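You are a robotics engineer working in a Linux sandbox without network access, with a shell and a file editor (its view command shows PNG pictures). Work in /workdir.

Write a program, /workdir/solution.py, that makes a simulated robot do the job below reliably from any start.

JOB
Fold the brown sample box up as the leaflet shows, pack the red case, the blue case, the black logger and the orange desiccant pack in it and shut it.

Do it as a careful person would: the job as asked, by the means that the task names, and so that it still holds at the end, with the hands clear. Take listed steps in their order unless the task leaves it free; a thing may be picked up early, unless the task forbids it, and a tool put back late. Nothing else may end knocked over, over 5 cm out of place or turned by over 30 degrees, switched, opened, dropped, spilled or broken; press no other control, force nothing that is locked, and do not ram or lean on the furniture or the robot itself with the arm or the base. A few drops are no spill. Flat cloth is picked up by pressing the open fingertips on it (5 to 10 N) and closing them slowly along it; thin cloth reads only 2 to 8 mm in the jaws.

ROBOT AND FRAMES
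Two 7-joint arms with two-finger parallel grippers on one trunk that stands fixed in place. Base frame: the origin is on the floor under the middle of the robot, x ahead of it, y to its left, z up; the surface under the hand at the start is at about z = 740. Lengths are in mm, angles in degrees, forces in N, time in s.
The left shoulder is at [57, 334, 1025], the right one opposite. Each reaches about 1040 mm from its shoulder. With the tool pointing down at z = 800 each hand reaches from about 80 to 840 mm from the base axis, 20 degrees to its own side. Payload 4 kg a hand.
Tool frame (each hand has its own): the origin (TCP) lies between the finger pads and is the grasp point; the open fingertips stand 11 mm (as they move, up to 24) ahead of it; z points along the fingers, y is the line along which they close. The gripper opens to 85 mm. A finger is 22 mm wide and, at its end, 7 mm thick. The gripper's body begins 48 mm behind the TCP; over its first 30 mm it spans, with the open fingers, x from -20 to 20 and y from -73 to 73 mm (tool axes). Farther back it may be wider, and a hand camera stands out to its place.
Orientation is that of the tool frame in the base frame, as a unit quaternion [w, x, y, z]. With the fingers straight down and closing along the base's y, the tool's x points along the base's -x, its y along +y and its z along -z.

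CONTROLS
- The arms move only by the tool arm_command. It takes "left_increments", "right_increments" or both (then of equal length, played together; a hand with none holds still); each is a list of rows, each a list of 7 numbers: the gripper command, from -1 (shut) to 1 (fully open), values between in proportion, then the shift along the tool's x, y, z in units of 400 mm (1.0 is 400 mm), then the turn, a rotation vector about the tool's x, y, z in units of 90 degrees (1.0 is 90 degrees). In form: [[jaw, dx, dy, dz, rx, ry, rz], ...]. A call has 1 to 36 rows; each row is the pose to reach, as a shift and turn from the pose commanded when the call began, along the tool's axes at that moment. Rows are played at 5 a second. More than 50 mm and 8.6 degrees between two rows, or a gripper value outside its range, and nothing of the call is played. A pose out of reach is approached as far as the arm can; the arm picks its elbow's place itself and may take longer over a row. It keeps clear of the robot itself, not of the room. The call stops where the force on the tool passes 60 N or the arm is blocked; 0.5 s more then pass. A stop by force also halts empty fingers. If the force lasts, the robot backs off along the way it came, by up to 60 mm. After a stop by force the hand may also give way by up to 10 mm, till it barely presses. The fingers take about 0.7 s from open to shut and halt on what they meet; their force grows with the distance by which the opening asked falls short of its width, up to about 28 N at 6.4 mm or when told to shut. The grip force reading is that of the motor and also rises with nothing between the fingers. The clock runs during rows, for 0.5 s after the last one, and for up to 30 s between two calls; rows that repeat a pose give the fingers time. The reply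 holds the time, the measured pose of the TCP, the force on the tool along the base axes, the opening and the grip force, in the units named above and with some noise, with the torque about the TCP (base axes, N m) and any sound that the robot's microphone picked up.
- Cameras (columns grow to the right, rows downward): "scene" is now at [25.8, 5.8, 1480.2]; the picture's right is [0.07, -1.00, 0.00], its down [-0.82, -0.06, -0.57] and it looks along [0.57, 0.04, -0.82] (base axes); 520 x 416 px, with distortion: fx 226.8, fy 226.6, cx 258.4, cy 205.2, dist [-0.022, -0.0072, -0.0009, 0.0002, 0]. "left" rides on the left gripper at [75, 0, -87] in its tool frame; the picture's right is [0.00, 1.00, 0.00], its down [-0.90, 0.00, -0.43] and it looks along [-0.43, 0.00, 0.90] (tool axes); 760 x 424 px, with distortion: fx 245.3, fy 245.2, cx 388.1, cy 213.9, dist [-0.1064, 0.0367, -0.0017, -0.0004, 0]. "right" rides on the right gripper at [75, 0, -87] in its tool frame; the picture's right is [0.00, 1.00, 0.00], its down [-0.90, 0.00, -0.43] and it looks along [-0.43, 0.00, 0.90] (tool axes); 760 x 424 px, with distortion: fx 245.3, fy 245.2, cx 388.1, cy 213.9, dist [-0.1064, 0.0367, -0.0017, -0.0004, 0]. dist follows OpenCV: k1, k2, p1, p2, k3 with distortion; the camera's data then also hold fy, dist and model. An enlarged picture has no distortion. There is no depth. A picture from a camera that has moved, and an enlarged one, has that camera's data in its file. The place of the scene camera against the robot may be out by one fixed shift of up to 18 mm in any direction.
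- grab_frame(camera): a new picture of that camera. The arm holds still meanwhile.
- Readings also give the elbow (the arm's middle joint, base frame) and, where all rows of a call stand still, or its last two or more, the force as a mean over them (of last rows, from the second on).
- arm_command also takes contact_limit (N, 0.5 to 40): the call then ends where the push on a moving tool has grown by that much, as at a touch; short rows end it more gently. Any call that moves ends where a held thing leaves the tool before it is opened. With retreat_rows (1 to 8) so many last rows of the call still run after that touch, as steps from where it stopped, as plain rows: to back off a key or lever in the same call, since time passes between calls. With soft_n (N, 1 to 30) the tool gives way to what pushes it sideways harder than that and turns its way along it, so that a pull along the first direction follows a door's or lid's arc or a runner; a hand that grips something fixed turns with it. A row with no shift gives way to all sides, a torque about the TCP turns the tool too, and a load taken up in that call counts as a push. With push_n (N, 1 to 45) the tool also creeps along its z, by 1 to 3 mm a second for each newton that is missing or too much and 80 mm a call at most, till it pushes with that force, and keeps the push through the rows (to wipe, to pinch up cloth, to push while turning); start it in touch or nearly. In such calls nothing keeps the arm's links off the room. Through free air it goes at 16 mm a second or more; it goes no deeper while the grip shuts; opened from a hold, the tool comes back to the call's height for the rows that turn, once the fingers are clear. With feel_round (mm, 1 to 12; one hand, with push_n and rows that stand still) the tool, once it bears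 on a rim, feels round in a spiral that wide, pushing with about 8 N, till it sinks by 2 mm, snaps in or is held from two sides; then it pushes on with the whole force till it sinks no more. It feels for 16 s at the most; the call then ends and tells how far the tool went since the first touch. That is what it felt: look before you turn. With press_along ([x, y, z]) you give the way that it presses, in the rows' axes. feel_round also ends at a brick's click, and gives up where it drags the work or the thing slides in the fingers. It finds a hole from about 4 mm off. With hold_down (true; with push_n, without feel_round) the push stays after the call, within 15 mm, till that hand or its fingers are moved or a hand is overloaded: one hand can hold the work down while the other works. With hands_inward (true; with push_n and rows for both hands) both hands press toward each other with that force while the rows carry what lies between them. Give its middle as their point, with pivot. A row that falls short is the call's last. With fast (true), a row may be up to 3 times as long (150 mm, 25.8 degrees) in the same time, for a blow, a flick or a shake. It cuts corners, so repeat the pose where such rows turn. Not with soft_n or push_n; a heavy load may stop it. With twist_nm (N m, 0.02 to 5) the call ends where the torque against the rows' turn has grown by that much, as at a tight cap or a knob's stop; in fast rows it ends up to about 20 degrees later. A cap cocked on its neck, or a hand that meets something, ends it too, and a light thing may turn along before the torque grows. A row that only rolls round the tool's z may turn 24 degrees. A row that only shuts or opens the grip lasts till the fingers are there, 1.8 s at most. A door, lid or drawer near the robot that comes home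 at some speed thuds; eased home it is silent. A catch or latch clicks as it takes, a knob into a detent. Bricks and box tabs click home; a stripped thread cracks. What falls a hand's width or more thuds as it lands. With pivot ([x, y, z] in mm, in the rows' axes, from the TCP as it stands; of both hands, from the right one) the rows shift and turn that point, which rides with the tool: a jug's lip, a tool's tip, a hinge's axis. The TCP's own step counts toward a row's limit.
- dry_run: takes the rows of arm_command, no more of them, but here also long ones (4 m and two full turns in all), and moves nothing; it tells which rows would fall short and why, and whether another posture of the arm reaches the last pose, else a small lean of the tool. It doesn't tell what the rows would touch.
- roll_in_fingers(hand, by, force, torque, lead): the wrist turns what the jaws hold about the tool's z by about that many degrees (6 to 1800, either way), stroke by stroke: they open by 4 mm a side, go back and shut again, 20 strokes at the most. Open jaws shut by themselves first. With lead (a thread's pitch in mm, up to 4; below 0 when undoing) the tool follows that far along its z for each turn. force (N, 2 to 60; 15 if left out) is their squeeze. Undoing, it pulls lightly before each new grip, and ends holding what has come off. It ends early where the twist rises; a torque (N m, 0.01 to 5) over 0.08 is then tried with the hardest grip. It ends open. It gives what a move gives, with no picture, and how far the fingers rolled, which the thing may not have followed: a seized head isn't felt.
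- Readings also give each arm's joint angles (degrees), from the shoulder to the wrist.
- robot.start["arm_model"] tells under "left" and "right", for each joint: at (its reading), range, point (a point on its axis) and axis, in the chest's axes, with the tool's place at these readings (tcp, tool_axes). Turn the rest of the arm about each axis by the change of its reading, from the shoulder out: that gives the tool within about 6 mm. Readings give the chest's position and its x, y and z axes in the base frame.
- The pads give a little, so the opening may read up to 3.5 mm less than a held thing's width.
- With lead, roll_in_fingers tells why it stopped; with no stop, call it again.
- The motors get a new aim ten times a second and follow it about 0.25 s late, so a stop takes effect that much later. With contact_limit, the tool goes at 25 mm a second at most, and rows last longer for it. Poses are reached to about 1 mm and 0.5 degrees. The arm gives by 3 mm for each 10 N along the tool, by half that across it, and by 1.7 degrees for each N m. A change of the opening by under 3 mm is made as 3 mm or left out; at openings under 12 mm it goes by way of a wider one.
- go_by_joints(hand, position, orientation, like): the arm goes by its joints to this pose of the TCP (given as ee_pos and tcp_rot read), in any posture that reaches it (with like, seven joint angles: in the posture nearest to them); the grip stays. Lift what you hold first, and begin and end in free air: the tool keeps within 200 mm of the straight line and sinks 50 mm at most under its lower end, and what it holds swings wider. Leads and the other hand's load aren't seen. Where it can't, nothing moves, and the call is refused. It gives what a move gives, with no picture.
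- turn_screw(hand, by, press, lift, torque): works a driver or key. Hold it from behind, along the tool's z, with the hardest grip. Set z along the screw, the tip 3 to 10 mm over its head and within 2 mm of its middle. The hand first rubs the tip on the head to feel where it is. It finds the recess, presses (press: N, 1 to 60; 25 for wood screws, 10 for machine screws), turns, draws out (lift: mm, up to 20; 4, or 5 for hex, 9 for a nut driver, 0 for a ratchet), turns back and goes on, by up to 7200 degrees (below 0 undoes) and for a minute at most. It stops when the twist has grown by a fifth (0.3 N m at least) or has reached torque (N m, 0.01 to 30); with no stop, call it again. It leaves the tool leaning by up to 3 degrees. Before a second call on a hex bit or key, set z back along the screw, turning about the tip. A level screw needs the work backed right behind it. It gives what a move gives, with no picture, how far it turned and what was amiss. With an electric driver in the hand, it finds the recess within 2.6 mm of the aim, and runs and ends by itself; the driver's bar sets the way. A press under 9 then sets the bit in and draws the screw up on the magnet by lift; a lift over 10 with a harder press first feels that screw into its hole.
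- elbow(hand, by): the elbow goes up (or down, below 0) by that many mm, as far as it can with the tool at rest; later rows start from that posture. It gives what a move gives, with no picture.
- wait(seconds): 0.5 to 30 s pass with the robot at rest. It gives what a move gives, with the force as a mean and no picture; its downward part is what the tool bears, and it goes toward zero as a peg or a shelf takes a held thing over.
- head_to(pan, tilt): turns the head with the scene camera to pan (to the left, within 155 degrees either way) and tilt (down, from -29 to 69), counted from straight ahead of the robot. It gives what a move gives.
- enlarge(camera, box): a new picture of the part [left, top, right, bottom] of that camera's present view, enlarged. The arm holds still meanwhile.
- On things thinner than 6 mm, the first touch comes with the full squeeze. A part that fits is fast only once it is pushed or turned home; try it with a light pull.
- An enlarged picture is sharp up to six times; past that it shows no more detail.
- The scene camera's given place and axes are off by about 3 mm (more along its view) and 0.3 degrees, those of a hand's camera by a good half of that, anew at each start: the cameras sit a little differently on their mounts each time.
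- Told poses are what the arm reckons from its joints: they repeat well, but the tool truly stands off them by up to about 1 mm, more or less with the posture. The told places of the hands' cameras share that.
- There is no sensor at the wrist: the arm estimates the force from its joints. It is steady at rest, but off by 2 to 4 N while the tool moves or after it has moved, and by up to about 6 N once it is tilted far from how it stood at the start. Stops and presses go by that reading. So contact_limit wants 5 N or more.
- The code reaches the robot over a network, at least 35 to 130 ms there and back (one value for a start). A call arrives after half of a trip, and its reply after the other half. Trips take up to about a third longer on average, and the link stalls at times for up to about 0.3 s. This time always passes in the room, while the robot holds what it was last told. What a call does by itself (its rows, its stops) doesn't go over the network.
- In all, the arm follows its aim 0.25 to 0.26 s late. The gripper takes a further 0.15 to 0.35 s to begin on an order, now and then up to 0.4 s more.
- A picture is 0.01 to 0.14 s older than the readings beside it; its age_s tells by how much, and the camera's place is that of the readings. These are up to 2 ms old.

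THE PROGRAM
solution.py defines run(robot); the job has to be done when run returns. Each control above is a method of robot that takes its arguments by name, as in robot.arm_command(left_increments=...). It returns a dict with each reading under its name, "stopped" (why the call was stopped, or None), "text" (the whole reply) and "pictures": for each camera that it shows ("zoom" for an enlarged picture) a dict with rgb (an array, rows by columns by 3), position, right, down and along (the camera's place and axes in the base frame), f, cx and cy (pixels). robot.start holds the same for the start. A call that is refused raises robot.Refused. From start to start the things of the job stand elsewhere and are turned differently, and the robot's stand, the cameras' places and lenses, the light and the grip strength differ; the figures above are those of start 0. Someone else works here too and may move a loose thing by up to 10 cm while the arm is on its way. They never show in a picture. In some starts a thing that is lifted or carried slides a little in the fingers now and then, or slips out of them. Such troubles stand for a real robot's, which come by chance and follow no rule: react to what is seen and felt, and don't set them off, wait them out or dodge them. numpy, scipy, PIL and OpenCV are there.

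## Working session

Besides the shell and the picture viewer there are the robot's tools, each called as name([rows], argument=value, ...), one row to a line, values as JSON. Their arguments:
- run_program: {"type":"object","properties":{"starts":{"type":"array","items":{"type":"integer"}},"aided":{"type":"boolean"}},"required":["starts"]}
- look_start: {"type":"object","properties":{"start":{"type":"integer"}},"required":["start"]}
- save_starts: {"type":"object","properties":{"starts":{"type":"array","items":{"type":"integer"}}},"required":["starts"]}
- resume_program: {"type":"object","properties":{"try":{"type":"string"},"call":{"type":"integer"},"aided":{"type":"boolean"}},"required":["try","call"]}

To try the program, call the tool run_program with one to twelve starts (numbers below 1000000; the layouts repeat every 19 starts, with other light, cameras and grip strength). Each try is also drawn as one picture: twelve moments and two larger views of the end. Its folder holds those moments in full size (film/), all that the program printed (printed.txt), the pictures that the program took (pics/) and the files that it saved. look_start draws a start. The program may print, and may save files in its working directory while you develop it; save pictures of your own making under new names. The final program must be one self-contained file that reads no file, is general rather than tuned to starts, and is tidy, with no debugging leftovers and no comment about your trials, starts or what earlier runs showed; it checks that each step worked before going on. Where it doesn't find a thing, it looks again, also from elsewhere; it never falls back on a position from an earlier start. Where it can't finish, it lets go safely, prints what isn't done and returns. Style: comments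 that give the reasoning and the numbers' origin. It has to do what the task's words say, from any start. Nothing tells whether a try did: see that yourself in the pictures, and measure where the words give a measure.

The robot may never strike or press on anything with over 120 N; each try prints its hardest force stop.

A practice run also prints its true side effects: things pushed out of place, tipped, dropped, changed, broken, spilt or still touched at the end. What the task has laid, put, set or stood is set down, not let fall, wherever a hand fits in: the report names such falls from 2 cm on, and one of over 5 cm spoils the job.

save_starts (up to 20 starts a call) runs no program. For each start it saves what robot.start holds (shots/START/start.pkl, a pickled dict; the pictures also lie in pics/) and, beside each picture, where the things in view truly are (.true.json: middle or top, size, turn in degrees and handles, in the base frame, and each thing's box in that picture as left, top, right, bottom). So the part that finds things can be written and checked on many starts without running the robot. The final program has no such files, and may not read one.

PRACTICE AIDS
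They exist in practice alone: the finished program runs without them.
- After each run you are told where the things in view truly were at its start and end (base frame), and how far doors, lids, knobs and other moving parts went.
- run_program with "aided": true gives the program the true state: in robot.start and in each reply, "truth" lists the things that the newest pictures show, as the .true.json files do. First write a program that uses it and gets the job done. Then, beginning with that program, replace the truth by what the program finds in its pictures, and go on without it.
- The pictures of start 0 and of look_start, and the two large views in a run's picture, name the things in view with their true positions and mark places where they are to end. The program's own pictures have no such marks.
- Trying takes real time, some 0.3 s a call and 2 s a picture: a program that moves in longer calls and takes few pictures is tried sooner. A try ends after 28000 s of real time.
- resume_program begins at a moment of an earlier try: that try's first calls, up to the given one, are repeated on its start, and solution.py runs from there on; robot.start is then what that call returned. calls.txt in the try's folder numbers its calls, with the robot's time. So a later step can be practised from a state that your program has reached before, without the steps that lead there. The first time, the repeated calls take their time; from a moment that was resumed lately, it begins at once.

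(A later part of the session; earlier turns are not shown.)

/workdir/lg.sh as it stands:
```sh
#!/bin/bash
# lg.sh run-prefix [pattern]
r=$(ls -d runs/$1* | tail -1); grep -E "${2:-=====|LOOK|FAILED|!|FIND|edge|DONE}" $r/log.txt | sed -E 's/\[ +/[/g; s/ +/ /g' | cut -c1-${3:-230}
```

```bash
cd /workdir && cat src/f_fold.py
```

```text
class Crease:
    """One hand working at one crease of the box.

    Places are given as x (outward from the crease), z (up) and t (along it).  `slant` leans
    the wrist along the crease, to keep it in reach or clear of the other hand.
    """

    def __init__(self, bench, hand, point, out, spin, length, slant=0):
        self.bench, self.arms, self.hand = bench, bench.arms, hand
        self.point, self.out = np.r_[point, 0.], np.r_[out, 0.]
        self.along = np.abs(self.out[[1, 0, 2]])
        self.spin, self.length, self.slant = spin, length, slant

    def move(self, path, step=6, **options):
        self.arms.move(self.hand, path, step, **options)

    def finger(self, x, z, tilt=10, t=0, slant=None, jaws=0):
        """The pose that puts the edge of the fingertip which faces the crease at (x, z, t)."""
        slant = self.slant if slant is None else slant
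        axes = lean(*(self.out * tilt + self.along * slant)[:2], self.spin)
        at = (0, -(7 + jaws / 2) * np.sign(axes[:, 1] @ self.out), tip_ahead(jaws) if jaws else TIP)
        return self.bench.tip(self.point + self.out * x + self.along * t + (0, 0, z), axes, at)

    def pinch(self, angle, radius, tilt, gap, out=0):
        """The pose for jaws on a raised lip, `gap` mm from its crease, when the panels between
        that crease (`radius` mm out) and this one stand at `angle`."""
        x = radius * cos(angle) + gap * sin(tilt) + out
        z = CARD / 2 + radius * sin(angle) + gap * cos(tilt)
        return self.bench.tip(self.point + self.out * x + (0, 0, z), lean(*self.out[:2] * tilt, self.spin))

    def crack(self, top=55, via=None):
        """Gets a flat panel off the table; tells whether the pad kept hold of it.

        No finger fits under 3 mm of card, so the outer finger's pad, leaning back 14 degrees,
        presses 14 N on the cut edge and rides up on an arc, taking the edge along by friction.
        """
        bench, hand, length = self.bench, self.hand, self.length
        axes = lean(*self.along[:2] * self.slant, 0) @ lean(0, 0, 0).T @ lean(*self.out[:2] * 14, self.spin)
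        at = (0, 11 * np.sign(axes[:, 1] @ self.out), tip_ahead(22))

        def pad(x, z):
            return bench.tip(self.point + self.out * x + (0, 0, z + ground), axes, at)

        def pad_now():
            p = bench.tip_now(hand, at) - self.point
            return p @ self.out, p[2] - ground

        # Only 1.3 mm of the pad overlap the edge, so the table's height is felt, not trusted.
        ground = 1.7 + 7 * abs(sin(self.slant))
        bench.go(hand, pad(length + 8, 10), 22, via=via)
        idle, sag = bench.force(hand) @ self.out, pad_now()[1] - 10
        self.move(pad(length + 7, -3.5 - sag), 4)
        ground += max(pad_now()[1], -1) - sag
        squeeze = 3
        for i in range(6):
            self.move(pad(length - squeeze, -1.8 + .5 * min(i, 2)), 2)
            felt = bench.force(hand) @ self.out - idle
            if felt > 13 or i == 5:
                break
            give = pad_now()[0] - length + squeeze
            squeeze += np.clip((14.5 - felt) * max(give, 1) / max(felt, 3), 1.5, 6)
        edge = pad_now()[0]
        if felt > 8:
            # The aim stays as far inside the edge's arc as the arm gave way under the push.
            radius = 2 * length - squeeze - edge - .5
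            self.move([pad(edge - length + radius * cos(a), radius * sin(a) - 1.2)
                       for a in np.linspace(0, top, 11)[1:]], 2)
            felt = bench.force(hand) @ self.out - idle
            self.arms.wait(5)
        x, z = pad_now()
        self.move([pad(x + 6, z + 6), pad(length + 14, max(z, 25) + 12)])
        return felt > 5

    def lift(self, start=20):
        """The shut fingertips go under the raised edge and stand the panel up."""
        length = self.length
        self.move([self.finger(length + 14, length)] * 3, 10, jaws=0)
        self.move([self.finger(length + 8, length * sin(start) - 7)]
                  + [self.finger(length * cos(a) - 4, length * sin(a) - 7) for a in np.linspace(start, 90, 12)])

    def overfold(self, peak, t=0, slant=None, deeper=0):
        """Card springs back to about 0.6 of the angle at which it was held for 8 s."""
        slant = self.slant if slant is None else slant
        radius = self.length - 6

        def pose(angle, down=0):
            share = min(1, (angle - 85) / 15)
            return self.finger(radius * cos(angle) + .15 * down, CARD / 2 + radius * sin(angle) - down,
                               t=t * share, slant=self.slant + (slant - self.slant) * share)

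        self.move([pose(a) for a in np.linspace(min(95, peak), peak, 10)])
        if deeper:
            self.move(pose(peak, deeper), 3)
        self.arms.wait(8)
        self.move([pose(a) for a in np.linspace(peak, min(100, peak), 5)]
                  + [self.finger(25, radius + 3, t=t, slant=slant),
                     self.finger(30, self.length + 20, t=t, slant=slant)], 8)


# What each stage asks of the box's place: its most awkward hand poses (hand, fingertip, lean
# of the wrist) and the spots that card, fingers or grippers sweep.
TRAY_POSES = [('left', (0, 10, 0), (0, 20)), ('left', (155, 108, 90), (15, 15)),
              ('left', (0, 70, 110), (0, 0)), ('right', (-132, -105, 13), (0, -40))]
BLANK_SPOTS = [(140, 130), (140, 0), (140, -130), (127, -261), (70, -322), (-70, -322), (86, 186), (-86, 186)]
FIRST_WORK = TRAY_POSES + [('left', (-137, -5, 10), (-14, 15))], BLANK_SPOTS
TRAY_WORK = TRAY_POSES, BLANK_SPOTS + [(184, 30), (184, -30), (172, 130), (172, -130), (0, 222)]
LID_WORK = ([('left', (0, -225, 90), (0, 20)), ('left', (37, -31, 80), (0, 0)),
             ('right', (-135, -215, 0), (-14, -42))],
            [(172, -185), (172, -245), (0, -360), (93, 90), (0, 90), (-93, 90)])


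class Folder(Bench):
    """The leaflet's steps."""

    def until(self, what, done, action, tries=4):
        """Repeats an action until a measurement says that it has worked."""
        for _ in range(tries):
            if done():
                return
            try:
                action()
            except Failed as trouble:
                print(f'{what}: {trouble}')
                self.recover()
        if not done():
            raise Failed(f'{what} did not work')

    def recover(self):
        self.let_go()
        self.box.lid_down = False
        for hand in HANDS:
            self.park(hand, height=230)
        self.look()

    def measure(self, name, expected):
        self.look(**{name: expected})

    def fold_side(self, end):
        name, hand = f'{END[end]} side', 'left' if end < 0 else 'right'
        sign = SIDE[hand]
        # Near the robot the wrist also leans left, away from the right shoulder.
        crease = Crease(self, hand, (91.5 * end, -5 * sign), (end, 0), 270 * sign, 48.5, 15 * (end < 0))

        def fold():
            self.hold(OTHER[hand], -10 * sign)
            self.brace((end, 0))
            if self.box[name] < 15:
                raised_up = crease.crack(via=150 * sign)
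                self.measure(name, 24 * raised_up)
            if self.box[name] >= 15:
                crease.lift()
                crease.overfold(146, 50 * sign, 15 * sign if end < 0 else 10 * sign, deeper=10)
                # At 146 degrees the ears meet the blank and are bent back a little.
                self.look(**{name: 87, f'{END[end]} front ear': -15, f'{END[end]} back ear': -15})

        self.until(f'folding the {name}', lambda: self.box[name] > 76, fold)

    def fold_ear(self, end, way):
        """A fingertip sweeps the ear about its upright crease, to 148 degrees so that it rests at 86."""
        name = f'{END[end]} {"front" if way > 0 else "back"} ear'
        hand = 'left' if way > 0 else 'right'
        tilt = 15 if end > 0 else 30 if way > 0 else 40     # near the robot, lean clear of the shoulder

        def pose(angle, gap=0, z=13 if tilt > 30 else 9):
            out = np.array([-end * sin(angle), way * cos(angle), 0])
            face = np.array([end * cos(angle), way * sin(angle), 0])
            off = CARD / 2 + np.abs(face[:2]) @ (7, 10) + gap
            axes = lean(15 * (face[0] if end > 0 else max(face[0], 0)), way * tilt, 270 * way)
            return self.tip((93 * end, 78.3 * way, z) + out * (44 if way > 0 else 40) + face * off, axes)

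        def fold():
            self.hold(*(('right', -35, 36) if way > 0 else ('left', 10)))
            start = min(-22, self.box[name])
            self.go(hand, pose(start, 12), 0, via=150 * way)
            self.arms.move(hand, [pose(a) for a in np.linspace(start, 148, 13)], 6)
            self.arms.wait(8)
            self.arms.move(hand, [pose(a) for a in np.linspace(148, 70, 5)] + [pose(70, 5, 75)], 8)
            self.measure(name, 86)

        self.until(f'folding the {name}', lambda: self.box[name] > 60, fold)

    def raise_front(self):
        self.until('raising the front wall', lambda: self.box['front wall'] > 25, self.pull_front_up)

    def lock_front(self):
        # Unless its tabs are in, the wall springs back to about 50 degrees.
        self.until('locking the front wall', lambda: self.box['front wall'] > 78, self.roll_front_in)

    def raise_back(self):
        self.until('raising the back wall', lambda: self.box['back wall'] > 15, self.pull_back_up)

    def shut(self):
        self.until('shutting the lid', lambda: self.box['lid'] > 84, self.tuck_lid_in, 1)

    def pull_front_up(self):
        """The left hand takes the inner wall and with it stands the front wall up."""
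        self.hold('right', -35, 36)
        self.brace((0, 1))
        lip = Crease(self, 'left', (0, 133), (0, 1), 0, 50.3)
        wall = Crease(self, 'left', (0, 81.5), (0, 1), 0, 48)
        if self.box['inner wall'] + self.box['wall top'] < 15:
            raised_up = lip.crack(62)
            self.measure('inner wall', 24 * raised_up)
        if self.box['inner wall'] + self.box['wall top'] < 15:
            return
        # Sliding in from outside, the lower finger lifts the lip to lie between the pads.
        wall.move([wall.pinch(0, 55, 30, 60, 30), wall.pinch(0, 55, 30, 22, 30)], 10, jaws=40)
        wall.move(wall.pinch(0, 55, 30, 22))
        self.arms.grip('left', 0)
        if not 1.5 < self.arms.opening('left') < 7:
            raise Failed('the jaws missed the inner wall')
        wall.move([wall.pinch(a, 55, 30 - a / 3, 22) for a in np.linspace(0, 90, 16)[1:]])
        self.arms.wait(6)
        wall.move([wall.pinch(a, 55, 25, 22) for a in (75, 60)])
        self.arms.grip('left', 30)
        wall.move([wall.pinch(60, 55, 25, 72), wall.pinch(60, 55, 10, 72, 50)], 10)
        self.look(front_wall=50, wall_top=0, inner_wall=10)

    def roll_front_in(self):
        """Rolls the inner wall over the ears and presses its tabs into their slots."""
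        self.hold('right', -35, 36)
        wall = Crease(self, 'left', (0, 81.5), (0, 1), 0, 48)

        def outer_pad(v, z, jaws, tilt=0):
            return self.tip((0, v, z), lean(0, tilt, 0), (0, jaws / 2, tip_ahead(jaws)))

        if self.box['wall top'] + self.box['inner wall'] < 55:
            # With the jaws 46 mm open the inner finger rolls the lip over the wall's top, 53 mm up,
            # and the outer finger comes down outside the wall and keeps it upright.
            self.go('left', wall.finger(75, 62, jaws=46), 46)
            wall.move([wall.finger(88 * cos(a), 88 * sin(a), jaws=46) for a in np.linspace(50, 90, 6)])
            wall.move([wall.finger(38 * cos(a), 53 + 38 * sin(a), max(0, (180 - a) / 9), jaws=46)
                       for a in np.linspace(95, 200, 22)], 5)
        else:
            # The lip is curled over already, so the outer finger stands the wall up.
            self.go('left', outer_pad(135, 33, 60, 30), 60)
            wall.move([outer_pad(83.5, 36, 60, 30), outer_pad(83.5, 40, 60)], 4)
            wall.move(outer_pad(83.5, 40, 48), jaws=48)
        # Then the jaws close on both walls, the outer pad staying on the outside at v = 83.5.
        for jaws, z in ((38, 38), (33, 31), (28, 25), (22, 20), (15, 17), (11, 15)):
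            wall.move(outer_pad(83.5, z, jaws), 3, jaws=jaws)
        # The left hand now holds the box, and the right one presses on the wall's top.
        self.holder = None
        axes, back = lean(22, -28, -270), lean(0, -36, -270)
        self.arms.move('right', [self.tip((0, -35, 30), back), self.tip((0, -35, 80), back),
                                 self.tip((65, 0, 80), axes), self.tip((65, 78, 75), axes)])
        self.look(['right'], front_wall=90, wall_top=52, inner_wall=120)
        self.press('right', self.tip((65, 78, 52), axes), 38)       # the tabs click at 20 to 25 N
        self.arms.move('right', self.tip((65, 78, 75), axes), 5)
        wall.move([self.tip((0, 78, 15), lean(0, 0, 0))] * 3, 3, jaws=30)
        self.arms.move('left', self.tip((0, 78, 75), lean(0, 0, 0)), 10)
        self.park('right')
        self.park('left')
        self.look(front_wall=90, wall_top=92, inner_wall=88)

    def pull_back_up(self):
        """The right hand takes the flap and with it creases the back wall; then the lid is laid flat."""
        lip = Crease(self, 'right', (0, -282.5), (0, -1), -180, 39.5)
        wall = Crease(self, 'right', (0, -81.5), (0, -1), -180, 48.5)
        self.park('right', 380)
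        self.hold('left', -225, height=130)
        self.brace((0, -1))
        if self.box['flap'] < 15:
            raised_up = lip.crack(via=-380)
            self.measure('flap', 24 * raised_up)
        if self.box['flap'] < 15:
            return
        wall.move([wall.pinch(0, 201, 30, 60, 30), wall.pinch(0, 201, 30, 21, 28)], 10, jaws=32)
        wall.move(wall.pinch(0, 201, 30, 21))
        wall.move([wall.pinch(0, 201, 30, 19)] * 2, jaws=0)
        if not 1.5 < self.arms.opening('right') < 7:
            raise Failed('the jaws missed the flap')
        self.box['flap'] = 60
        self.hold('left', 10, 22)
        arc = [wall.pinch(a, 201, 30 - a / 3, 19) for a in np.linspace(0, 90, 16)]
        wall.move(arc[1:], 15)
        self.arms.wait(6)
        # Held flat again, a crease would lose its set.  So the tray is let go and tips up
        # by 32 degrees while the lid is laid down for its own creases.
        self.holder = None
        axes = lean(0, 22, 270)
        self.arms.move('left', [self.tip((0, 10, 90), axes), self.tip((0, 120, 220), axes)], 20)
        wall.move(arc[-2::-1], 15)
        self.box.lid_down, self.box['back wall'] = True, 32
        self.hold('left', -210, height=220)
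        self.arms.grip('right', 26)
        wall.move(wall.pinch(0, 201, 30, 60, 10), 10)
        self.look(back_wall=32, flap=32)

    def hold_lid(self):
        if not self.box.lid_down:
            raise Failed('the lid is no longer pinned down')

    def fold_flap(self):
        """The flap is folded to only 55 degrees: its spring against the inner wall keeps the lid shut."""
        crease = Crease(self, 'right', (0, -282.5), (0, -1), -180, 39.5)

        def fold():
            self.hold_lid()
            crease.lift(30)
            crease.overfold(96)
            self.measure('flap', 55)

        self.until('folding the flap', lambda: self.box['flap'] > 43, fold)

    def fold_wing(self, end):
        name = f'{END[end]} wing'
        # The near wing lies by the right shoulder, so the wrist has to lean far out.
        crease = Crease(self, 'right', (87.5 * end, -215), (end, 0), -270, 39, -42 * (end < 0))

        def fold():
            self.hold_lid()
            self.brace((end, 0))
            if self.box[name] < 12:
                raised_up = crease.crack(via=-350)
                self.measure(name, 22 * raised_up)
            if self.box[name] >= 12:
                crease.lift()
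                crease.overfold(157 if end > 0 else 150, -25, -20 if end > 0 else None)
                self.measure(name, 94)

        # Under 88 degrees a wing would land on the side wall instead of inside it.
        self.until(f'folding the {name}', lambda: self.box[name] > 86, fold)

    def release_lid(self):
        """The left hand lets the lid rise slowly, so that the tray settles and does not jump."""
        self.park('right', 380)
        axes = lean(0, 20, 270)
        self.arms.move('left', [self.tip((0, -81.5 - 128 * cos(a), 10 + 128 * sin(a)), axes)
                                for a in range(0, 61, 15)] + [self.tip((0, -100, 200), axes)], 10)
        self.holder, self.box.lid_down = None, False
        self.park('left', height=220)
        self.look(back_wall=31)

    def tuck_lid_in(self):
        """Raises the back wall, swings the lid over and tucks the flap in behind the front wall."""
        move, up = self.arms.move, (0, 0, 1)
        left, right = lean(0, 25, 270), lean(0, -35, -270)

        def under_lid(angle, radius):
            point = (-15, -81.5 - radius * cos(angle), CARD / 2 + radius * sin(angle))
            return self.touch(point, (0, -sin(angle), -cos(angle)), right)

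        def on_lid(angle):
            normal = np.array([0, -cos(angle), sin(angle)])
            point = (-15, -81.5 + 80 * sin(angle), 50 + 80 * cos(angle)) + normal * CARD / 2
            return self.touch(point, normal, right)

        def on_flap(lid, flap, gap=0):
            """The fingertip's edge on the flap's outside, 21 mm from its crease."""
            both = lid + flap
            point = np.array([15, -81.5 + 152.5 * sin(lid) + 21 * sin(both), 50 + 152.5 * cos(lid) + 21 * cos(both)])
            point += (CARD / 2 + gap) * np.array([0, -cos(both), sin(both)])
            return self.tip(point, lean(0, 15, 270), (-10, 0, TIP))

        def behind(gap):
            return self.touch((-15, -83 - gap, 40), (0, -1, 0), right)

        # The left hand steadies the box on the front wall's top, outside the flap's way.
        self.go('left', self.touch((45, 86, 62), up, left), 0)
        self.look(['left'])
        move('left', [self.touch((45, 86, z), up, left) for z in (62, 40)], 4)
        self.go('right', self.tip((-15, -330, 14), right), 0, 220)
        move('right', [self.tip((-15, -275, 12), right), *(under_lid(a, 185) for a in np.linspace(10, 85, 10)),
                       under_lid(85, 130), under_lid(93, 130)], 15)
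        self.arms.wait(8)
        move('right', [on_lid(a) for a in np.linspace(5, 50, 10)], 8)
        move('left', [self.tip((45, 100, 70), left), self.tip((45, 125, 150), left)], 20)
        move('right', [on_lid(55), on_lid(60)], 8)
        self.look(back_wall=90, lid=57)
        # The left finger takes the lid over by its flap; the right one becomes a stop behind the box.
        move('left', [on_flap(50, 60, 25), on_flap(60, 60, 5), on_flap(62, 62)], 10)
        move('right', [on_lid(45), self.tip((-15, -115, 100), right), behind(20)], 15)
        self.look(back_wall=90, lid=61, flap=62)
        move('right', behind(0), 8)
        # Bent to 106 degrees, the flap's edge clears the inner wall on its way down.
        move('left', [on_flap(*a) for a in ((63, 75), (64, 90), (65, 106), (72, 106), (77, 105), (80, 103))], 4)
        move('left', on_flap(80, 103, 20), 5)
        axes = lean(0, 15, 270)
        move('left', [self.tip(p, axes) for p in ((15, 100, 110), (15, 55, 110), (15, 55, 80))], 15)
        move('left', self.tip((15, 55, 53), axes), 4)       # level with the walls' tops
        self.arms.wait(8)
        move('left', self.tip((15, 55, 110), axes), 8)
        move('right', behind(25), 8)
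        for hand in HANDS:
            self.park(hand)
        self.look(back_wall=88, lid=92, flap=85)
```

```bash
cd /workdir && cat src/g_pack.py src/c_goods.py src/dev.py
```

```text
class Packer(Folder):
    """Packing, with the left hand: the goods lie on its side."""

    # Middles of the patches of table in which a thing is looked for.
    PATCHES = [(x, y) for y in (160, -140, -440) for x in (430, 710)]

    def __init__(self, robot):
        super().__init__(robot)
        self.seen = {}              # name: (x, y, yaw) where each of the goods was last seen
        self.carried = None

    def floor_at(self, x, y):
        u, v, _ = carry(inv(self.box.frame()), (x, y, 0))
        if abs(u) < 92 and abs(v) < 82:
            return TABLE_Z + CARD
        return BOARD_Z if self.room_at(x, y) == 0 else TABLE_Z

    def spot(self, name, view, middle):
        found = find_thing(view, name, middle, 205, self.floor_at(*middle))
        if found:
            self.seen[name] = found
        return found

    def locate(self, name):
        """Finds one of the goods with the scene camera, and failing that with the left hand's."""
        last = np.array(self.seen.get(name, self.PATCHES[0])[:2])
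        patches = [last] + sorted(self.PATCHES, key=lambda p: norm(p - last))
        for i, middle in enumerate([last] + patches):
            if i == 1:
                self.go('left', frame(CLEAR['left'], lean(0, 0, 180)))
            if self.spot(name, self.zoom([(*middle, BOARD_Z)], 215), middle):
                return
        for middle in patches[:5]:
            self.hover(*middle, 90, 240)
            if self.spot(name, self.view('left'), middle):
                return
        raise Failed(f'the {name} is not to be seen')

    def hover(self, x, y, spin, height=150, jaws=None):
        """The left hand goes over a place, or as near to it as it reaches at that height."""
        away = np.array([x, y]) - SHOULDER['left'][:2]
        limit = np.sqrt(695 ** 2 - (height + 25) ** 2)
        x, y = SHOULDER['left'][:2] + away * np.clip(norm(away), 260, limit) / norm(away)
        self.go('left', frame((x, y, TABLE_Z + height), lean(0, 0, spin)), jaws)

    def sight(self, name):
        """Looks closely at a thing where it was last seen; tells whether it is still there."""
        x, y, yaw = self.seen[name]
        self.hover(x, y, wrap(yaw - 135, 180) + 135, jaws=GOODS[name][1] + 14)
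        found = find_thing(self.view('left'), name, (x, y), 20, self.floor_at(x, y))
        if found:
            self.seen[name] = found
        return bool(found)

    def take(self, name, axes, size):
        """Grips a thing across its side of this size, with the fingertips 3 mm over the board."""
        x, y, _ = self.seen[name]
        jaws = min(85, size + (10 if self.floor_at(x, y) == TABLE_Z + CARD else 14))
        z = max(self.floor_at(x, y) + 3, TABLE_Z + 7) + 11 * abs(axes[2, 0])
        pose = frame((x, y, z), axes) @ frame((0, 0, -tip_ahead(size)))
        above = frame((0, 0, 30)) @ pose
        self.go('left', above, jaws, 85)
        if self.arms.move('left', pose, 4, contact_limit=8):
            self.arms.move('left', above)
            raise Failed(f'the fingers landed on something by the {name}')
        self.arms.grip('left', 0)
        if abs(self.arms.opening('left') - size + 1) > 5:
            self.arms.grip('left', jaws)
            raise Failed(f'the jaws missed the {name}')
        self.carried = name, size

    def bear(self, path):
        """Carries what the left hand holds along a path, and notices if it slips out."""
        for pose in path:
            self.arms.move('left', swing('left', self.arms.aim['left'], pose), 25)
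            if self.arms.opening('left') < self.carried[1] - 8:
                name, self.carried = self.carried[0], None
                self.seen[name] = (*self.arms.pose('left')[:2, 3], 0)
                raise Failed(f'the {name} slipped out of the fingers')

    def lower(self, depth):
        """Goes down until the carried thing meets something; tells the fingertips' height then."""
        self.arms.move('left', frame((0, 0, -depth)) @ self.arms.aim['left'], 2, contact_limit=5)
        return carry(self.arms.pose('left'), (0, 0, tip_ahead(self.carried[1])))[2]

    def release(self):
        self.arms.grip('left', min(85, self.carried[1] + 8))
        self.carried = None
        self.arms.rise('left', 90)

    def bring_near(self, name):
        """A thing out of the upright hand's reach is first moved along the table with a leaning one."""
        x, y, yaw = self.seen[name]
        away = np.array([x, y]) - SHOULDER['left'][:2]
        excess = norm(away) - np.clip(norm(away), 290, 680)
        # The wrist can lean only about the jaws' line, so they take the sides that face across the arm.
        ways = [np.array([cos(a), sin(a)]) for a in (yaw, yaw + 90)]
        k = int(abs(ways[1] @ away) > abs(ways[0] @ away))
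        share = ways[k] @ away / norm(away)
        way = -ways[k] * excess / share
        tilt = np.clip(np.degrees(np.arcsin(min(1, norm(way) / WRIST))), 12, 35)
        axes = lean(*way / norm(way) * tilt, wrap(yaw + 90 * k - 135, 180) + 135)
        self.take(name, axes, GOODS[name][1 - k])
        lifted = frame((0, 0, 14)) @ self.arms.aim['left']
        self.bear([lifted, frame((*way, 0)) @ lifted])
        self.lower(26)
        self.release()
        self.seen[name] = (x + way[0], y + way[1], yaw)

    def is_packed(self, name):
        """Whether it was last seen inside the box, clear of where the wings and the flap come down."""
        length, width = GOODS[name][:2]
        corners = [(*corner, 0) for corner in rect(-length / 2, length / 2, -width / 2, width / 2)]
        u, v, _ = carry(inv(self.box.frame()) @ flat_frame(*self.seen[name]), corners).T
        return np.abs(u).max() < 80 and v.min() > -68 and v.max() < 62

    def pack(self, name):
        _, width, height, slot = GOODS[name]
        for _ in range(5):
            if not self.sight(name):
                self.locate(name)
            elif 255 < norm(self.seen[name][:2] - SHOULDER['left'][:2]) < 700:
                break
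            else:
                self.bring_near(name)
        else:
            raise Failed(f'the {name} cannot be reached')
        self.take(name, lean(0, 0, wrap(self.seen[name][2] - 135, 180) + 135), width)
        # Fingertips 68 mm up carry a thing just over the 52 mm walls.
        at = (0, 0, tip_ahead(width))
        self.bear([raised(self.arms.aim['left'], 68 + at[2])])
        self.look([])
        self.bear([self.tip((*slot, z), lean(0, 0, 180), at) for z in (68, 32)])
        # If it has slid in the fingers, it may come down on its neighbour: try farther from that.
        for shift in (4, 4, None):
            if self.lower(34) < TABLE_Z + CARD + height - 2:
                break
            if shift is None:
                raise Failed(f'the {name} does not go down into its place')
            slot = slot[0] + np.sign(slot[0]) * shift, slot[1]
            self.bear([raised(self.arms.aim['left'], 32 + at[2]), self.tip((*slot, 32), lean(0, 0, 180), at)])
        self.release()
        self.seen[name] = (*carry(self.box.frame(), (*slot, 0))[:2], self.box['yaw'])
        if not self.sight(name):
            self.locate(name)

    def recover(self):
        if self.carried:
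            self.lower(80)
            self.release()
        super().recover()

    def pack_all(self):
        for name in GOODS:
            self.locate(name)
        # Those in easy reach go first, which makes room to bring the others nearer.
        for name in sorted(GOODS, key=lambda n: abs(norm(self.seen[n][:2] - SHOULDER['left'][:2]) - 480)):
            self.until(f'packing the {name}', lambda: self.is_packed(name), lambda: self.pack(name), 5)


def steps(job):
    """The job in the leaflet's order: each step's name, method and arguments."""
    return [
        ('find the blank', job.survey),
        ('slide the blank into reach', job.slide, FIRST_WORK),
        ('fold the near side up', job.fold_side, -1),
        ('make room for the far side', job.slide, TRAY_WORK),
        ('fold the far side up', job.fold_side, 1),
        ('fold the far back ear in', job.fold_ear, 1, -1),
        ('fold the near back ear in', job.fold_ear, -1, -1),
        ('fold the far front ear in', job.fold_ear, 1, 1),
        ('fold the near front ear in', job.fold_ear, -1, 1),
        ('raise the front wall', job.raise_front),
        ('roll the inner wall in and lock it', job.lock_front),
        ('slide the tray into reach', job.slide, LID_WORK),
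        ('raise the back wall', job.raise_back),
        ("fold the lid's flap", job.fold_flap),
        ("fold the lid's far wing", job.fold_wing, 1),
        ("fold the lid's near wing", job.fold_wing, -1),
        ('let the lid up', job.release_lid),
        ('pack the goods', job.pack_all),
        ('shut the lid', job.shut),
    ]


# ---------------------------------------------------------------- the goods
# Length, width, height, and the place (u, v) that each gets in the box.  Two rows 16 mm
# apart leave room for a finger; 11 mm or more stay free for the lid's wings and flap.
GOODS = {
    'red case': (74, 42, 19, (34, -31)),
    'orange pack': (60, 40, 18, (-41, -31)),
    'blue case': (74, 42, 19, (37, 27)),
    'black logger': (68, 34, 17, (-41, 27)),
}
BOARD_Z = TABLE_Z + 6


def has_colour(name, rim, label):
    """Tells the goods apart by the (red, yellow) log ratios of their rims and labels."""
    red, yellow = rim
    if name == 'red case':
        return (red > .45) & (yellow < .12)
    if name == 'orange pack':
        return (red > .35) & (yellow > .2)
    if name == 'blue case':
        return (red < .1) & (yellow < -.28)
    return (np.hypot(red - .17, yellow + .1) < .17) & (np.hypot(label[0] - .16, label[1]) < .11)


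def find_label(view, name, middle, span, cell, yaws, floor):
    """The best (contrast, x, y, yaw) of a thing's label within `span` mm of `middle`.

    Every one of the goods has a pale label 7 mm in from its ends and 5.7 mm in from its
    sides.  The picture is laid flat at the height of that label, turned to each yaw, and
    the step in lightness is measured across all four borders.
    """
    length, width, height, _ = GOODS[name]
    half = length / 2 - 7, width / 2 - 5.7
    light = np.log(view.rgb.min(2) + 6)
    steps = np.arange(-round((span + length / 2) / cell), round((span + length / 2) / cell) + 1) * cell
    plane = np.stack(np.meshgrid(steps, steps, [0], indexing='ij'), -1)[:, :, 0]
    near = np.hypot(plane[..., 0], plane[..., 1]) <= span
    best = (0, 0, 0, 0)
    for yaw in yaws:
        points = carry(flat_frame(*middle, yaw, floor + height), plane)
        pixels = view.project(points)[0]
        images = view.sample(np.dstack([light, view.red, view.yellow]), pixels)
        rims, labels = [], []
        for axis in (0, 1):
            size = [2 * round(1 / cell) + 1] * 2
            size[axis] = 2 * round(.8 * half[1 - axis] / cell) + 1
            band = cv2.blur(images, tuple(size))
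            for sign in (-1, 1):
                rims.append(np.roll(band, sign * round((half[axis] + 2) / cell), axis))
                labels.append(np.roll(band, sign * round((half[axis] - 2) / cell), axis))
        contrast = np.array(labels)[..., 0] - np.array(rims)[..., 0]
        colours = (np.moveaxis(np.mean(bands, 0)[..., 1:], 2, 0) for bands in (rims, labels))
        score = np.prod(contrast.clip(0), 0) ** .25 * near * has_colour(name, *colours)
        at = np.unravel_index(np.argmax(score), score.shape)
        best = max(best, (score[at], *points[at][:2], yaw))
    return best


def find_thing(view, name, middle, span, floor):
    """(x, y, yaw) of one of the goods, or None."""
    score, x, y, yaw = find_label(view, name, middle, span, 2, range(0, 180, 10), floor)
    if score > .2:
        score, x, y, yaw = find_label(view, name, (x, y), 5, .5, yaw + np.arange(-8, 9), floor)
    return (x, y, yaw) if score > .3 else None


import sys,pickle,base64,zlib,time
np.set_printoptions(suppress=True,precision=1,linewidth=250)
LOG=open('log.txt','w');TR={};FRESH=set();NC=[RESUME_CALL];PICS=[];LOOKS=[];JOB=[None]
def log(*a): print(*a,file=LOG,flush=True)
NAMES={'lid flap':'flap','left lid wing':'far wing','right lid wing':'near wing','orange desiccant pack':'orange pack','':'box'}
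def tname(n):
    n=n.replace('brown sample box','').strip()
    return NAMES.get(n,n.replace('left','far').replace('right','near'))
def ab(k): return ''.join(w[0] for w in k.split()) if ' ' in k else k
_call=Arms.call
def call(s,control,**k):
    NC[0]+=1
    r=_call(s,control,**k)
    if control in('grab_frame','enlarge'): PICS.append(NC[0])
    if control!='arm_command' and control!='wait': pass
    LAST.clear()
    for t in r.get('truth') or []:
        n=tname(t['name']);o=TR.get(n)
        if o and n in('leaflet','goods board',*GOODS) and (norm(np.subtract(o['centre'],t['centre']))>1.8 or abs(wrap(o['yaw']-t['yaw']))>1.5) and (JOB[0].carried or [0])[0]!=n: log('   MOVED',NC[0],n,o['centre'],o['yaw'],'->',t['centre'],t['yaw'],t['tilt'])
    for t in r.get('truth') or []: TR[tname(t['name'])]=t;FRESH.add(tname(t['name']));LAST.add(tname(t['name']))
    if control in('arm_command','go_by_joints'):
        extra=[l for l in r['text'].split('\n') if not l.startswith(('left_','right_','clock','chest','head pan','left joints','right joints','stops so far'))]
        if extra: log('   !',NC[0],str(extra)[:260])
    return r
LAST=set();Arms.call=call
def where():
    f=sys._getframe(2);o=[]
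    while f and len(o)<2:
        if f.f_code.co_name not in('move','<lambda>','grip','rise'): o.append(f'{f.f_code.co_name}:{f.f_lineno}')
        f=f.f_back
    return '<'.join(o)
_move=Arms.move
def move(s,hand,*a,**k):
    try: return _move(s,hand,*a,**k)
    finally:
        j=JOB[0];e=j.box.frame()[:3,:3].T@(s.pose(hand)[:3,3]-s.aim[hand][:3,3]);o=OTHER[hand]
        log(f"{NC[0]} {where()} {hand[0].upper()}{j.tip_now(hand)} e{e} F{j.force(hand)} w{s.opening(hand):.0f}"+(f" hF{j.force(o).round()}" if j.holder and j.holder[0]==o else '')+' | '+' '.join(f"{ab(k)}={TR[k]['now']:.0f}" for k in sorted(LAST) if abs(TR[k].get('now',0))>1.5))
Arms.move=move
_play=Arms.play
def play(s,rows,**k):
    r=_play(s,rows,**k)
    if len(rows)>1: log(NC[0],'PLAY',*[f"{h[0].upper()}{s.pose(h)[:3,3]} e{(s.pose(h)-s.aim[h])[:3,3]} F{s.force(h)}" for h in rows],truepose() if 'box' in LAST else '')
    return r
Arms.play=play
def truepose():
    b=TR['box'];yaw=wrap(b['yaw']+180);p=np.array(b['centre'][:2])
    if b['tilt']>2: p=p+np.array([-sin(yaw),cos(yaw)])*81.5*(1-cos(b['tilt']))
    return np.r_[p,yaw]
def report(j,tag):
    b=j.box;o=f"{NC[0]} {tag} at {np.array([b['x'],b['y'],wrap(b['yaw'])])}"
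    if 'box' in FRESH: o+=f" ERR{np.array([b['x'],b['y'],wrap(b['yaw'])])-truepose()}"
    q=getattr(b,'quality',None)
    if q:o+=f" n{q[0]} r{q[1]:.2f}"
    for k in list(PANELS)[1:]:
        t=TR[k]['now'] if k in FRESH else None
        if abs(b[k])>2 or (t and abs(t)>2): o+=f" {ab(k)}={b[k]:.0f}"+('' if t is None else f"/{t:.0f}"+('*' if abs(t-b[k])>6 else ''))
    log(o)
_look=Bench.look
def look(s,*a,**k):
    FRESH.clear();n=len(PICS);before=dict(s.box.values);t0=time.process_time();w=where()
    try: _look(s,*a,**k)
    finally:
        report(s,f'LOOK {w} {time.process_time()-t0:.1f}s')
        LOOKS.append(dict(call=NC[0],where=w,args=a,expected=k,pics=list(range(n,len(PICS))),before=before,after=dict(s.box.values),lid_down=s.box.lid_down,truth={k:TR[k] for k in FRESH},cams={k:(dict(c.values),c.green) for k,c in s.cameras.items()}))
        pickle.dump(LOOKS,open('looks.pkl','wb'))
Bench.look=look
_find=find_thing
def find_thing(view,name,*a):
    r=_find(view,name,*a);t=TR.get(name) if name in LAST else None
    log(f"{NC[0]} FIND {name} {np.array(r) if r else None}"+(f" true {t['centre']} {t['yaw']} tilt {t['tilt']}" if t else ''));return r
def state(j):
    d={k:v for k,v in j.__dict__.items() if k not in('arms','box','cameras','overview')}
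    if j.room is not None: d['room']=np.uint8(j.room.clip(0,40).round())
    return dict(d=d,box=dict(j.box.values),lid_down=j.box.lid_down,cams={k:(dict(c.values),c.green) for k,c in j.cameras.items()},aim=dict(j.arms.aim),jaws=dict(j.arms.jaws),
      ov=j.overview and {k:getattr(j.overview,k) for k in('focal','centre','told','shape')},call=NC[0])
def run(robot):
    j=JOB[0]=Packer(robot);S={}
    if STATE:
        s=pickle.loads(zlib.decompress(base64.b64decode(STATE)));j.__dict__.update(s['d']);j.room=np.float32(j.room);j.box.values.update(s['box']);j.box.lid_down=s['lid_down']
        for k,(v,g) in s['cams'].items(): j.cameras[k].values.update(v);j.cameras[k].green=g
        j.arms.aim,j.arms.jaws=s['aim'],s['jaws'];j.overview=View.__new__(View);j.overview.__dict__.update(s['ov']);j.overview.camera=j.cameras['scene']
    if STATE and s['call']!=RESUME_CALL:
        j.arms.aim={h:j.arms.pose(h) for h in HANDS};j.arms.jaws={h:j.arms.opening(h) for h in HANDS};j.holder=None;j.box.values.update(OVER);j.recover()
    try:
        for i,(name,step,*args) in enumerate(steps(j)):
            if i<FIRST: continue
            S[i]=state(j);pickle.dump(S,open('states.pkl','wb'))
            if i>=STOP: break
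            log('=====',i,name,'call',NC[0],'t',j.arms.state.get('clock'));step(*args);report(j,'DONE')
            if i==0: log('edge',j.table_edge,'places',*[np.array(j.best_place(w)) for w in(FIRST_WORK,TRAY_WORK,LID_WORK)]);cv2.imwrite('room.png',np.uint8(j.room.clip(0,60)*4))
        print('finished',NC[0])
    except Failed as e:
        log('FAILED',e);print('FAILED',i,name,e,NC[0])
```

```bash
cd /workdir && cat src/b_vision.py; cat t10.py; cat fl.sh; cat ed.py
```

```text
# ---------------------------------------------------------------- pictures
class Camera:
    """What has been learnt about one camera: its mounting error and its colour cast."""

    def __init__(self, shift_sd, turn_sd):
        self.values = dict.fromkeys(range(6), 0.0)     # shift and turn, in its own axes
        self.sd = [shift_sd] * 3 + [turn_sd] * 3
        self.green = None

    def fix(self):
        v = np.array(list(self.values.values()))
        return frame(v[:3], cv2.Rodrigues(np.radians(v[3:]))[0])


class View:
    """One picture, free of distortion, with its pixels sorted into card, table and the rest."""

    def __init__(self, picture, camera):
        self.camera = camera
        self.focal = np.array([picture['f'], picture.get('fy') or picture['f']], float)
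        self.centre = np.array([picture['cx'], picture['cy']], float)
        self.told = frame(picture['position'],
                          np.transpose([picture['right'], picture['down'], picture['along']]))
        rgb = np.asarray(picture['rgb'], np.float32)
        if picture.get('dist') is not None:
            k = np.eye(3)
            k[0, 0], k[1, 1], k[:2, 2] = *self.focal, self.centre
            rgb = cv2.undistort(rgb, k, np.array(picture['dist'], float))
        self.rgb = cv2.GaussianBlur(rgb, (0, 0), .7)
        self.shape = rgb.shape[:2]
        # Log ratios of the channels hardly change with shade; the offset calms dark pixels.
        r, g, b = np.moveaxis(np.log(self.rgb + 6), 2, 0)
        red, yellow = r - g, g - b
        if camera.green is None:
            table = (yellow - red > .18) & (red < -.06) & (g > 4)
            camera.green = np.median(red[table]), np.median(yellow[table])
        # Relative to the table, grey lies at (0.17, -0.10) and the card at (0.36, 0.18).
        self.red, self.yellow = red - camera.green[0], yellow - camera.green[1]
        self.warmth = self.red + self.yellow
        usable = np.maximum(r, g) > 3.65         # darker than this are only the grippers
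        if self.told[2, 3] < TABLE_Z + 600:
            # A hand camera's own fingers fill a wedge at the bottom and mirror what lies below.
            y, x = ((np.indices(self.shape).T - self.centre[::-1]) / self.focal[::-1]).T
            usable &= (y < .05) | (np.abs(x) > .2 + 1.5 * y)
        self.card = usable & (self.warmth > .28) & (self.red > .19) & (self.red < .8) & (self.yellow < .7)
        self.table = usable & (self.yellow - self.red > -.12) & (self.red < .1) & (self.warmth < .2)
        self.score = self.card.astype(np.float32) - self.table

    def pose(self):
        return self.told @ self.camera.fix()

    def project(self, points):
        """Pixel positions and depths."""
        p = carry(inv(self.pose()), points)
        return p[..., :2] / np.maximum(p[..., 2:], 1) * self.focal + self.centre, p[..., 2]

    def sample(self, image, pixels):
        pixels = np.float32(pixels)
        return cv2.remap(np.float32(image), pixels[..., 0], pixels[..., 1], cv2.INTER_LINEAR)

    def paint(self, clouds):
        """The silhouette of some convex solids."""
        mask = np.zeros(self.shape, np.uint8)
        for cloud in clouds:
            pixels, depth = self.project(cloud)
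            pixels = pixels[depth > 15]
            if len(pixels) > 2:
                cv2.fillConvexPoly(mask, cv2.convexHull(np.int32(np.round(pixels * 8))), 1, shift=3)
        return mask


# The patch of table that is mapped from above: rows run along x, columns along y.
CELL = 4.0
GRID = np.stack(np.meshgrid(np.arange(120, 900, CELL), np.arange(-760, 440, CELL), [TABLE_Z + CARD],
                            indexing='ij'), -1)[:, :, 0]


def from_above(view, image):
    return view.sample(image, view.project(GRID)[0])


def match_outline(view, box, reach):
    """Where the box's outline truly runs: steps from card to table within `reach` mm of the model."""
    low, up, along, out = box.edges()
    pixels, depth = view.project(low)
    way = view.project(low + along)[0] - pixels
    normal = way[:, ::-1] * [1, -1] / (norm(way, axis=1, keepdims=True) + 1e-9)
    normal *= np.sign(np.sum(normal * (view.project(low + out)[0] - pixels), 1))[:, None]
    # Of the card's two faces, the one that shows farther out makes the outline.
    upper = np.sum(normal * (view.project(low + up)[0] - pixels), 1) > 0
    pixels = view.project(low + up * upper[:, None])[0]
    beyond = view.sample(view.paint(box.solids().values()),
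                         pixels[:, None] + normal[:, None] * np.array([2, 4, 7])[:, None])
    keep = np.flatnonzero((depth > 30) & (beyond.max(1) < .3) & (pixels > 0).all(1)
                          & (pixels < view.shape[::-1]).all(1))
    if not len(keep):
        return None
    mm = depth[keep] / view.focal[0]                      # size of a pixel at each point
    steps = np.arange(-34, 35)
    line = pixels[keep, None] + normal[keep, None] * steps[:, None]
    card, table, warmth = (view.sample(i, line) for i in (view.card, view.table, view.warmth))
    # Card 2 to 4 pixels inside and table 3 to 5 outside leaves room for blur and contact shadow.
    k = np.arange(5, len(steps) - 6)
    inside, outside = (sum(a[:, k + i] for i in r) / 3 for a, r in
                       ((card, (-4, -3, -2)), (table, (3, 4, 5))))
    half = sum(warmth[:, k + i] for i in (-3, -2, 3, 4)) / 4
    a, b = warmth[:, k] - half, warmth[:, k + 1] - half
    offset = steps[k] + a / np.maximum(a - b, 1e-6)
    good = ((inside > .8) & (outside > .8) & (a >= 0) & (b < 0)
            & (np.abs(offset) < np.maximum(reach / mm, 2)[:, None]))
    best = np.argmin(np.where(good, np.abs(offset), 99), 1)
    rows = np.flatnonzero(good.any(1))
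    index = keep[rows]
    found = pixels[index] + normal[index] * offset[rows, best[rows]][:, None]
    return view, index, upper[index, None], normal[index], found, mm[rows]


def least_squares(unknowns, residuals, scale):
    """One robust Gauss-Newton step.  An unknown is (dict, key, expected value, spread)."""
    r = residuals()
    jacobian = np.zeros((len(r), len(unknowns)))
    for i, (values, key, _, _) in enumerate(unknowns):
        values[key] += .05
        jacobian[:, i] = (residuals() - r) / .05
        values[key] -= .05
    # Neighbouring edge points err together, so each counts as if good to only 2 mm.
    weight = 1 / (1 + (r / scale) ** 2) / 2 ** 2
    prior = np.array([1 / sd ** 2 for *_, sd in unknowns])
    pull = np.array([values[key] - expected for values, key, expected, _ in unknowns])
    cover = inv(jacobian.T * weight @ jacobian + np.diag(prior))
    for (values, key, _, _), step in zip(unknowns, cover @ (jacobian.T * weight @ r + prior * pull)):
        values[key] -= step
    return r, np.sqrt(np.diag(cover))


def fit_box(views, box, creases=(), cameras=(), reach=16):
    """Fits the model's outline to the pictures; tells whether that pins the box down."""
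    unknowns = [(box.values, key, box[key], sd) for key, sd in (('x', 20), ('y', 20), ('yaw', 8))]
    unknowns += [(box.values, name, box[name], sd) for name, sd in dict(creases).items()]
    unknowns += [(c.values, i, 0, c.sd[i]) for c in cameras for i in range(6)]
    for reach in (reach, reach, 10, 6, 4, 3):
        matches = [m for m in (match_outline(v, box, reach) for v in views) if m]
        if sum(len(m[1]) for m in matches) < 15:
            return False

        def residuals():
            low, up = box.edges()[:2]
            return np.concatenate([
                np.sum((view.project(low[i] + up[i] * upper)[0] - found) * normal, 1) * mm
                for view, i, upper, normal, found, mm in matches])

        for _ in range(2):
            r, spread = least_squares(unknowns, residuals, reach / 4)
    box.quality = len(r), np.median(np.abs(r)), spread
    return np.median(np.abs(r)) < 1 and max(spread[:2]) < 1.5 and spread[2] < .8


def misfit(view, box):
    """The share of the box's visible silhouette that shows table instead of card."""
    mask = view.paint(box.solids().values()) > 0
    return view.table[mask].sum() / max(1, (view.table | view.card)[mask].sum())


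def search_box(view, box, turns):
    """Coarse search: slides the model's silhouette, seen from above, over the whole table."""
    seen = from_above(view, view.score)
    start, best = dict(box.values), (0, box['x'], box['y'], box['yaw'])
    for angle in turns:
        box['yaw'] = start['yaw'] + angle
        shape = from_above(view, view.paint(box.solids().values()))
        col, row, w, h = cv2.boundingRect(np.uint8(shape > .5))
        if w and h:
            _, score, _, at = cv2.minMaxLoc(
                cv2.matchTemplate(seen, shape[row:row + h, col:col + w], cv2.TM_CCORR))
            best = max(best, (score, start['x'] + (at[1] - row) * CELL,
                              start['y'] + (at[0] - col) * CELL, box['yaw']))
    _, box['x'], box['y'], box['yaw'] = best
    return best[0] * CELL ** 2


def scan_crease(views, box, crease, expected):
    """The angle at which a crease's panels cover the most card and the least table.

    Pixels within 1.5 mm of the rest of the box, or of the table's border, do not count: there the
    model's small errors would outweigh the evidence.  Between equals the expected angle wins.
    """
    clouds = box.solids()
    moving = [name for name in clouds if hangs_on(name, crease)]
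    evidence = []
    for view in views:
        mm = norm(clouds[crease].mean(0) - view.pose()[:3, 3]) / view.focal[0]
        rim = np.ones((2 * round(max(1, 1.5 / mm)) + 1,) * 2)
        fixed = cv2.dilate(view.paint(c for name, c in clouds.items() if name not in moving), rim)
        evidence.append((np.float32(view.card) - cv2.erode(np.uint8(view.table), rim)) * (1 - fixed) * mm ** 2)
    scores = {}
    for angle in range(-32 if 'ear' in crease else 0, max(100, expected + 15), 4):
        box[crease] = angle
        clouds = box.solids()
        scores[angle] = sum(e[view.paint(clouds[name] for name in moving) > 0].sum()
                            for view, e in zip(views, evidence)) - 8 * abs(angle - expected) ** .5
    box[crease] = max(scores, key=scores.get)


def read_box(views, box, expected):
    """Fits the box's place, and the creases that were `expected` to change; tells whether it fits."""
    box.values.update(expected)
    spread = {name: 8 if name in expected else 3 for name in list(PANELS)[1:]
              if name in expected or abs(box[name]) > 4}
    fitted = fit_box(views, box, spread)
    if fitted and expected:
        for name, angle in expected.items():
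            scan_crease(views, box, name, angle)
        fitted = fit_box(views, box, spread, reach=10)
    return fitted and misfit(views[0], box) < .08


import pickle,glob,sys
for r in sys.argv[1:]:
    L=pickle.load(open(glob.glob(f'runs/{r}*')[0]+'/looks.pkl','rb'));last={}
    for l in L:
        for k in ('leaflet','goods board'):
            t=l['truth'].get(k)
            if t and last.get(k)!=(t['centre'],t['yaw']): last[k]=(t['centre'],t['yaw']);print(r,l['call'],l['where'],k,last[k])
#!/bin/bash
# drops the settled panels from log lines
sed -E 's/ (fbe|nbe|fs|ns|nfe|ffe|wt|iw)=[-0-9/]+\*?//g; s/<until:[0-9]+//'
import os
os.chdir('/workdir/src')
def sub(f,a,b,n=1):
    s=open(f).read();assert a in s,(f,a);open(f,'w').write(s.replace(a,b) if n==0 else s.replace(a,b,n))
def between(f,a,b,new):
    s=open(f).read();i=s.index(a);j=s.index(b,i) if b else len(s);open(f,'w').write(s[:i]+new+s[j:])
```

```bash
cd /workdir && ls runs | tail -8 && ls runs/045_start6 runs/045_start6/film && python3 t10.py 045_start6 && ./lg.sh 045_start6 "=====" && cat runs/045_start6/printed.txt | head
```

```text
043_start5
043_start6
043_start9
044_start5
045_start17
045_start5
045_start6
045_start9
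runs/045_start6:
calls.txt
film
film.png
log.txt
looks.pkl
pics
printed.txt
room.png
solution.py
states.pkl

runs/045_start6/film:
00_0s.png
01_33s.png
02_73s.png
03_96s.png
04_147s.png
05_183s.png
06_270s.png
07_343s.png
08_472s.png
09_587s.png
10_764s.png
11_849s.png
045_start6 124 measure:1010<fold:1023 leaflet ([655.0, -294.0, 873.0], -89.0)
045_start6 362 release_lid:1207<run:1535 goods board ([580.0, 49.0, 743.0], 82.0)
===== 0 find the blank call 0 t 0.0
===== 1 slide the blank into reach call 20 t 57.3
===== 2 fold the near side up call 37 t 74.1
===== 3 make room for the far side call 81 t 151.3
===== 4 fold the far side up call 101 t 170.4
===== 5 fold the far back ear in call 133 t 227.9
===== 6 fold the near back ear in call 141 t 250.3
===== 7 fold the far front ear in call 150 t 273.9
===== 8 fold the near front ear in call 167 t 305.5
===== 9 raise the front wall call 175 t 329.4
===== 10 roll the inner wall in and lock it call 202 t 388.4
===== 11 slide the tray into reach call 230 t 437.6
===== 12 raise the back wall call 247 t 456.3
===== 13 fold the lid's flap call 302 t 538.8
===== 14 fold the lid's far wing call 310 t 559.8
===== 15 fold the lid's near wing call 332 t 607.4
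===== 16 let the lid up call 353 t 652.1
===== 17 pack the goods call 362 t 667.0
===== 18 shut the lid call 436 t 781.7
finished 469
```

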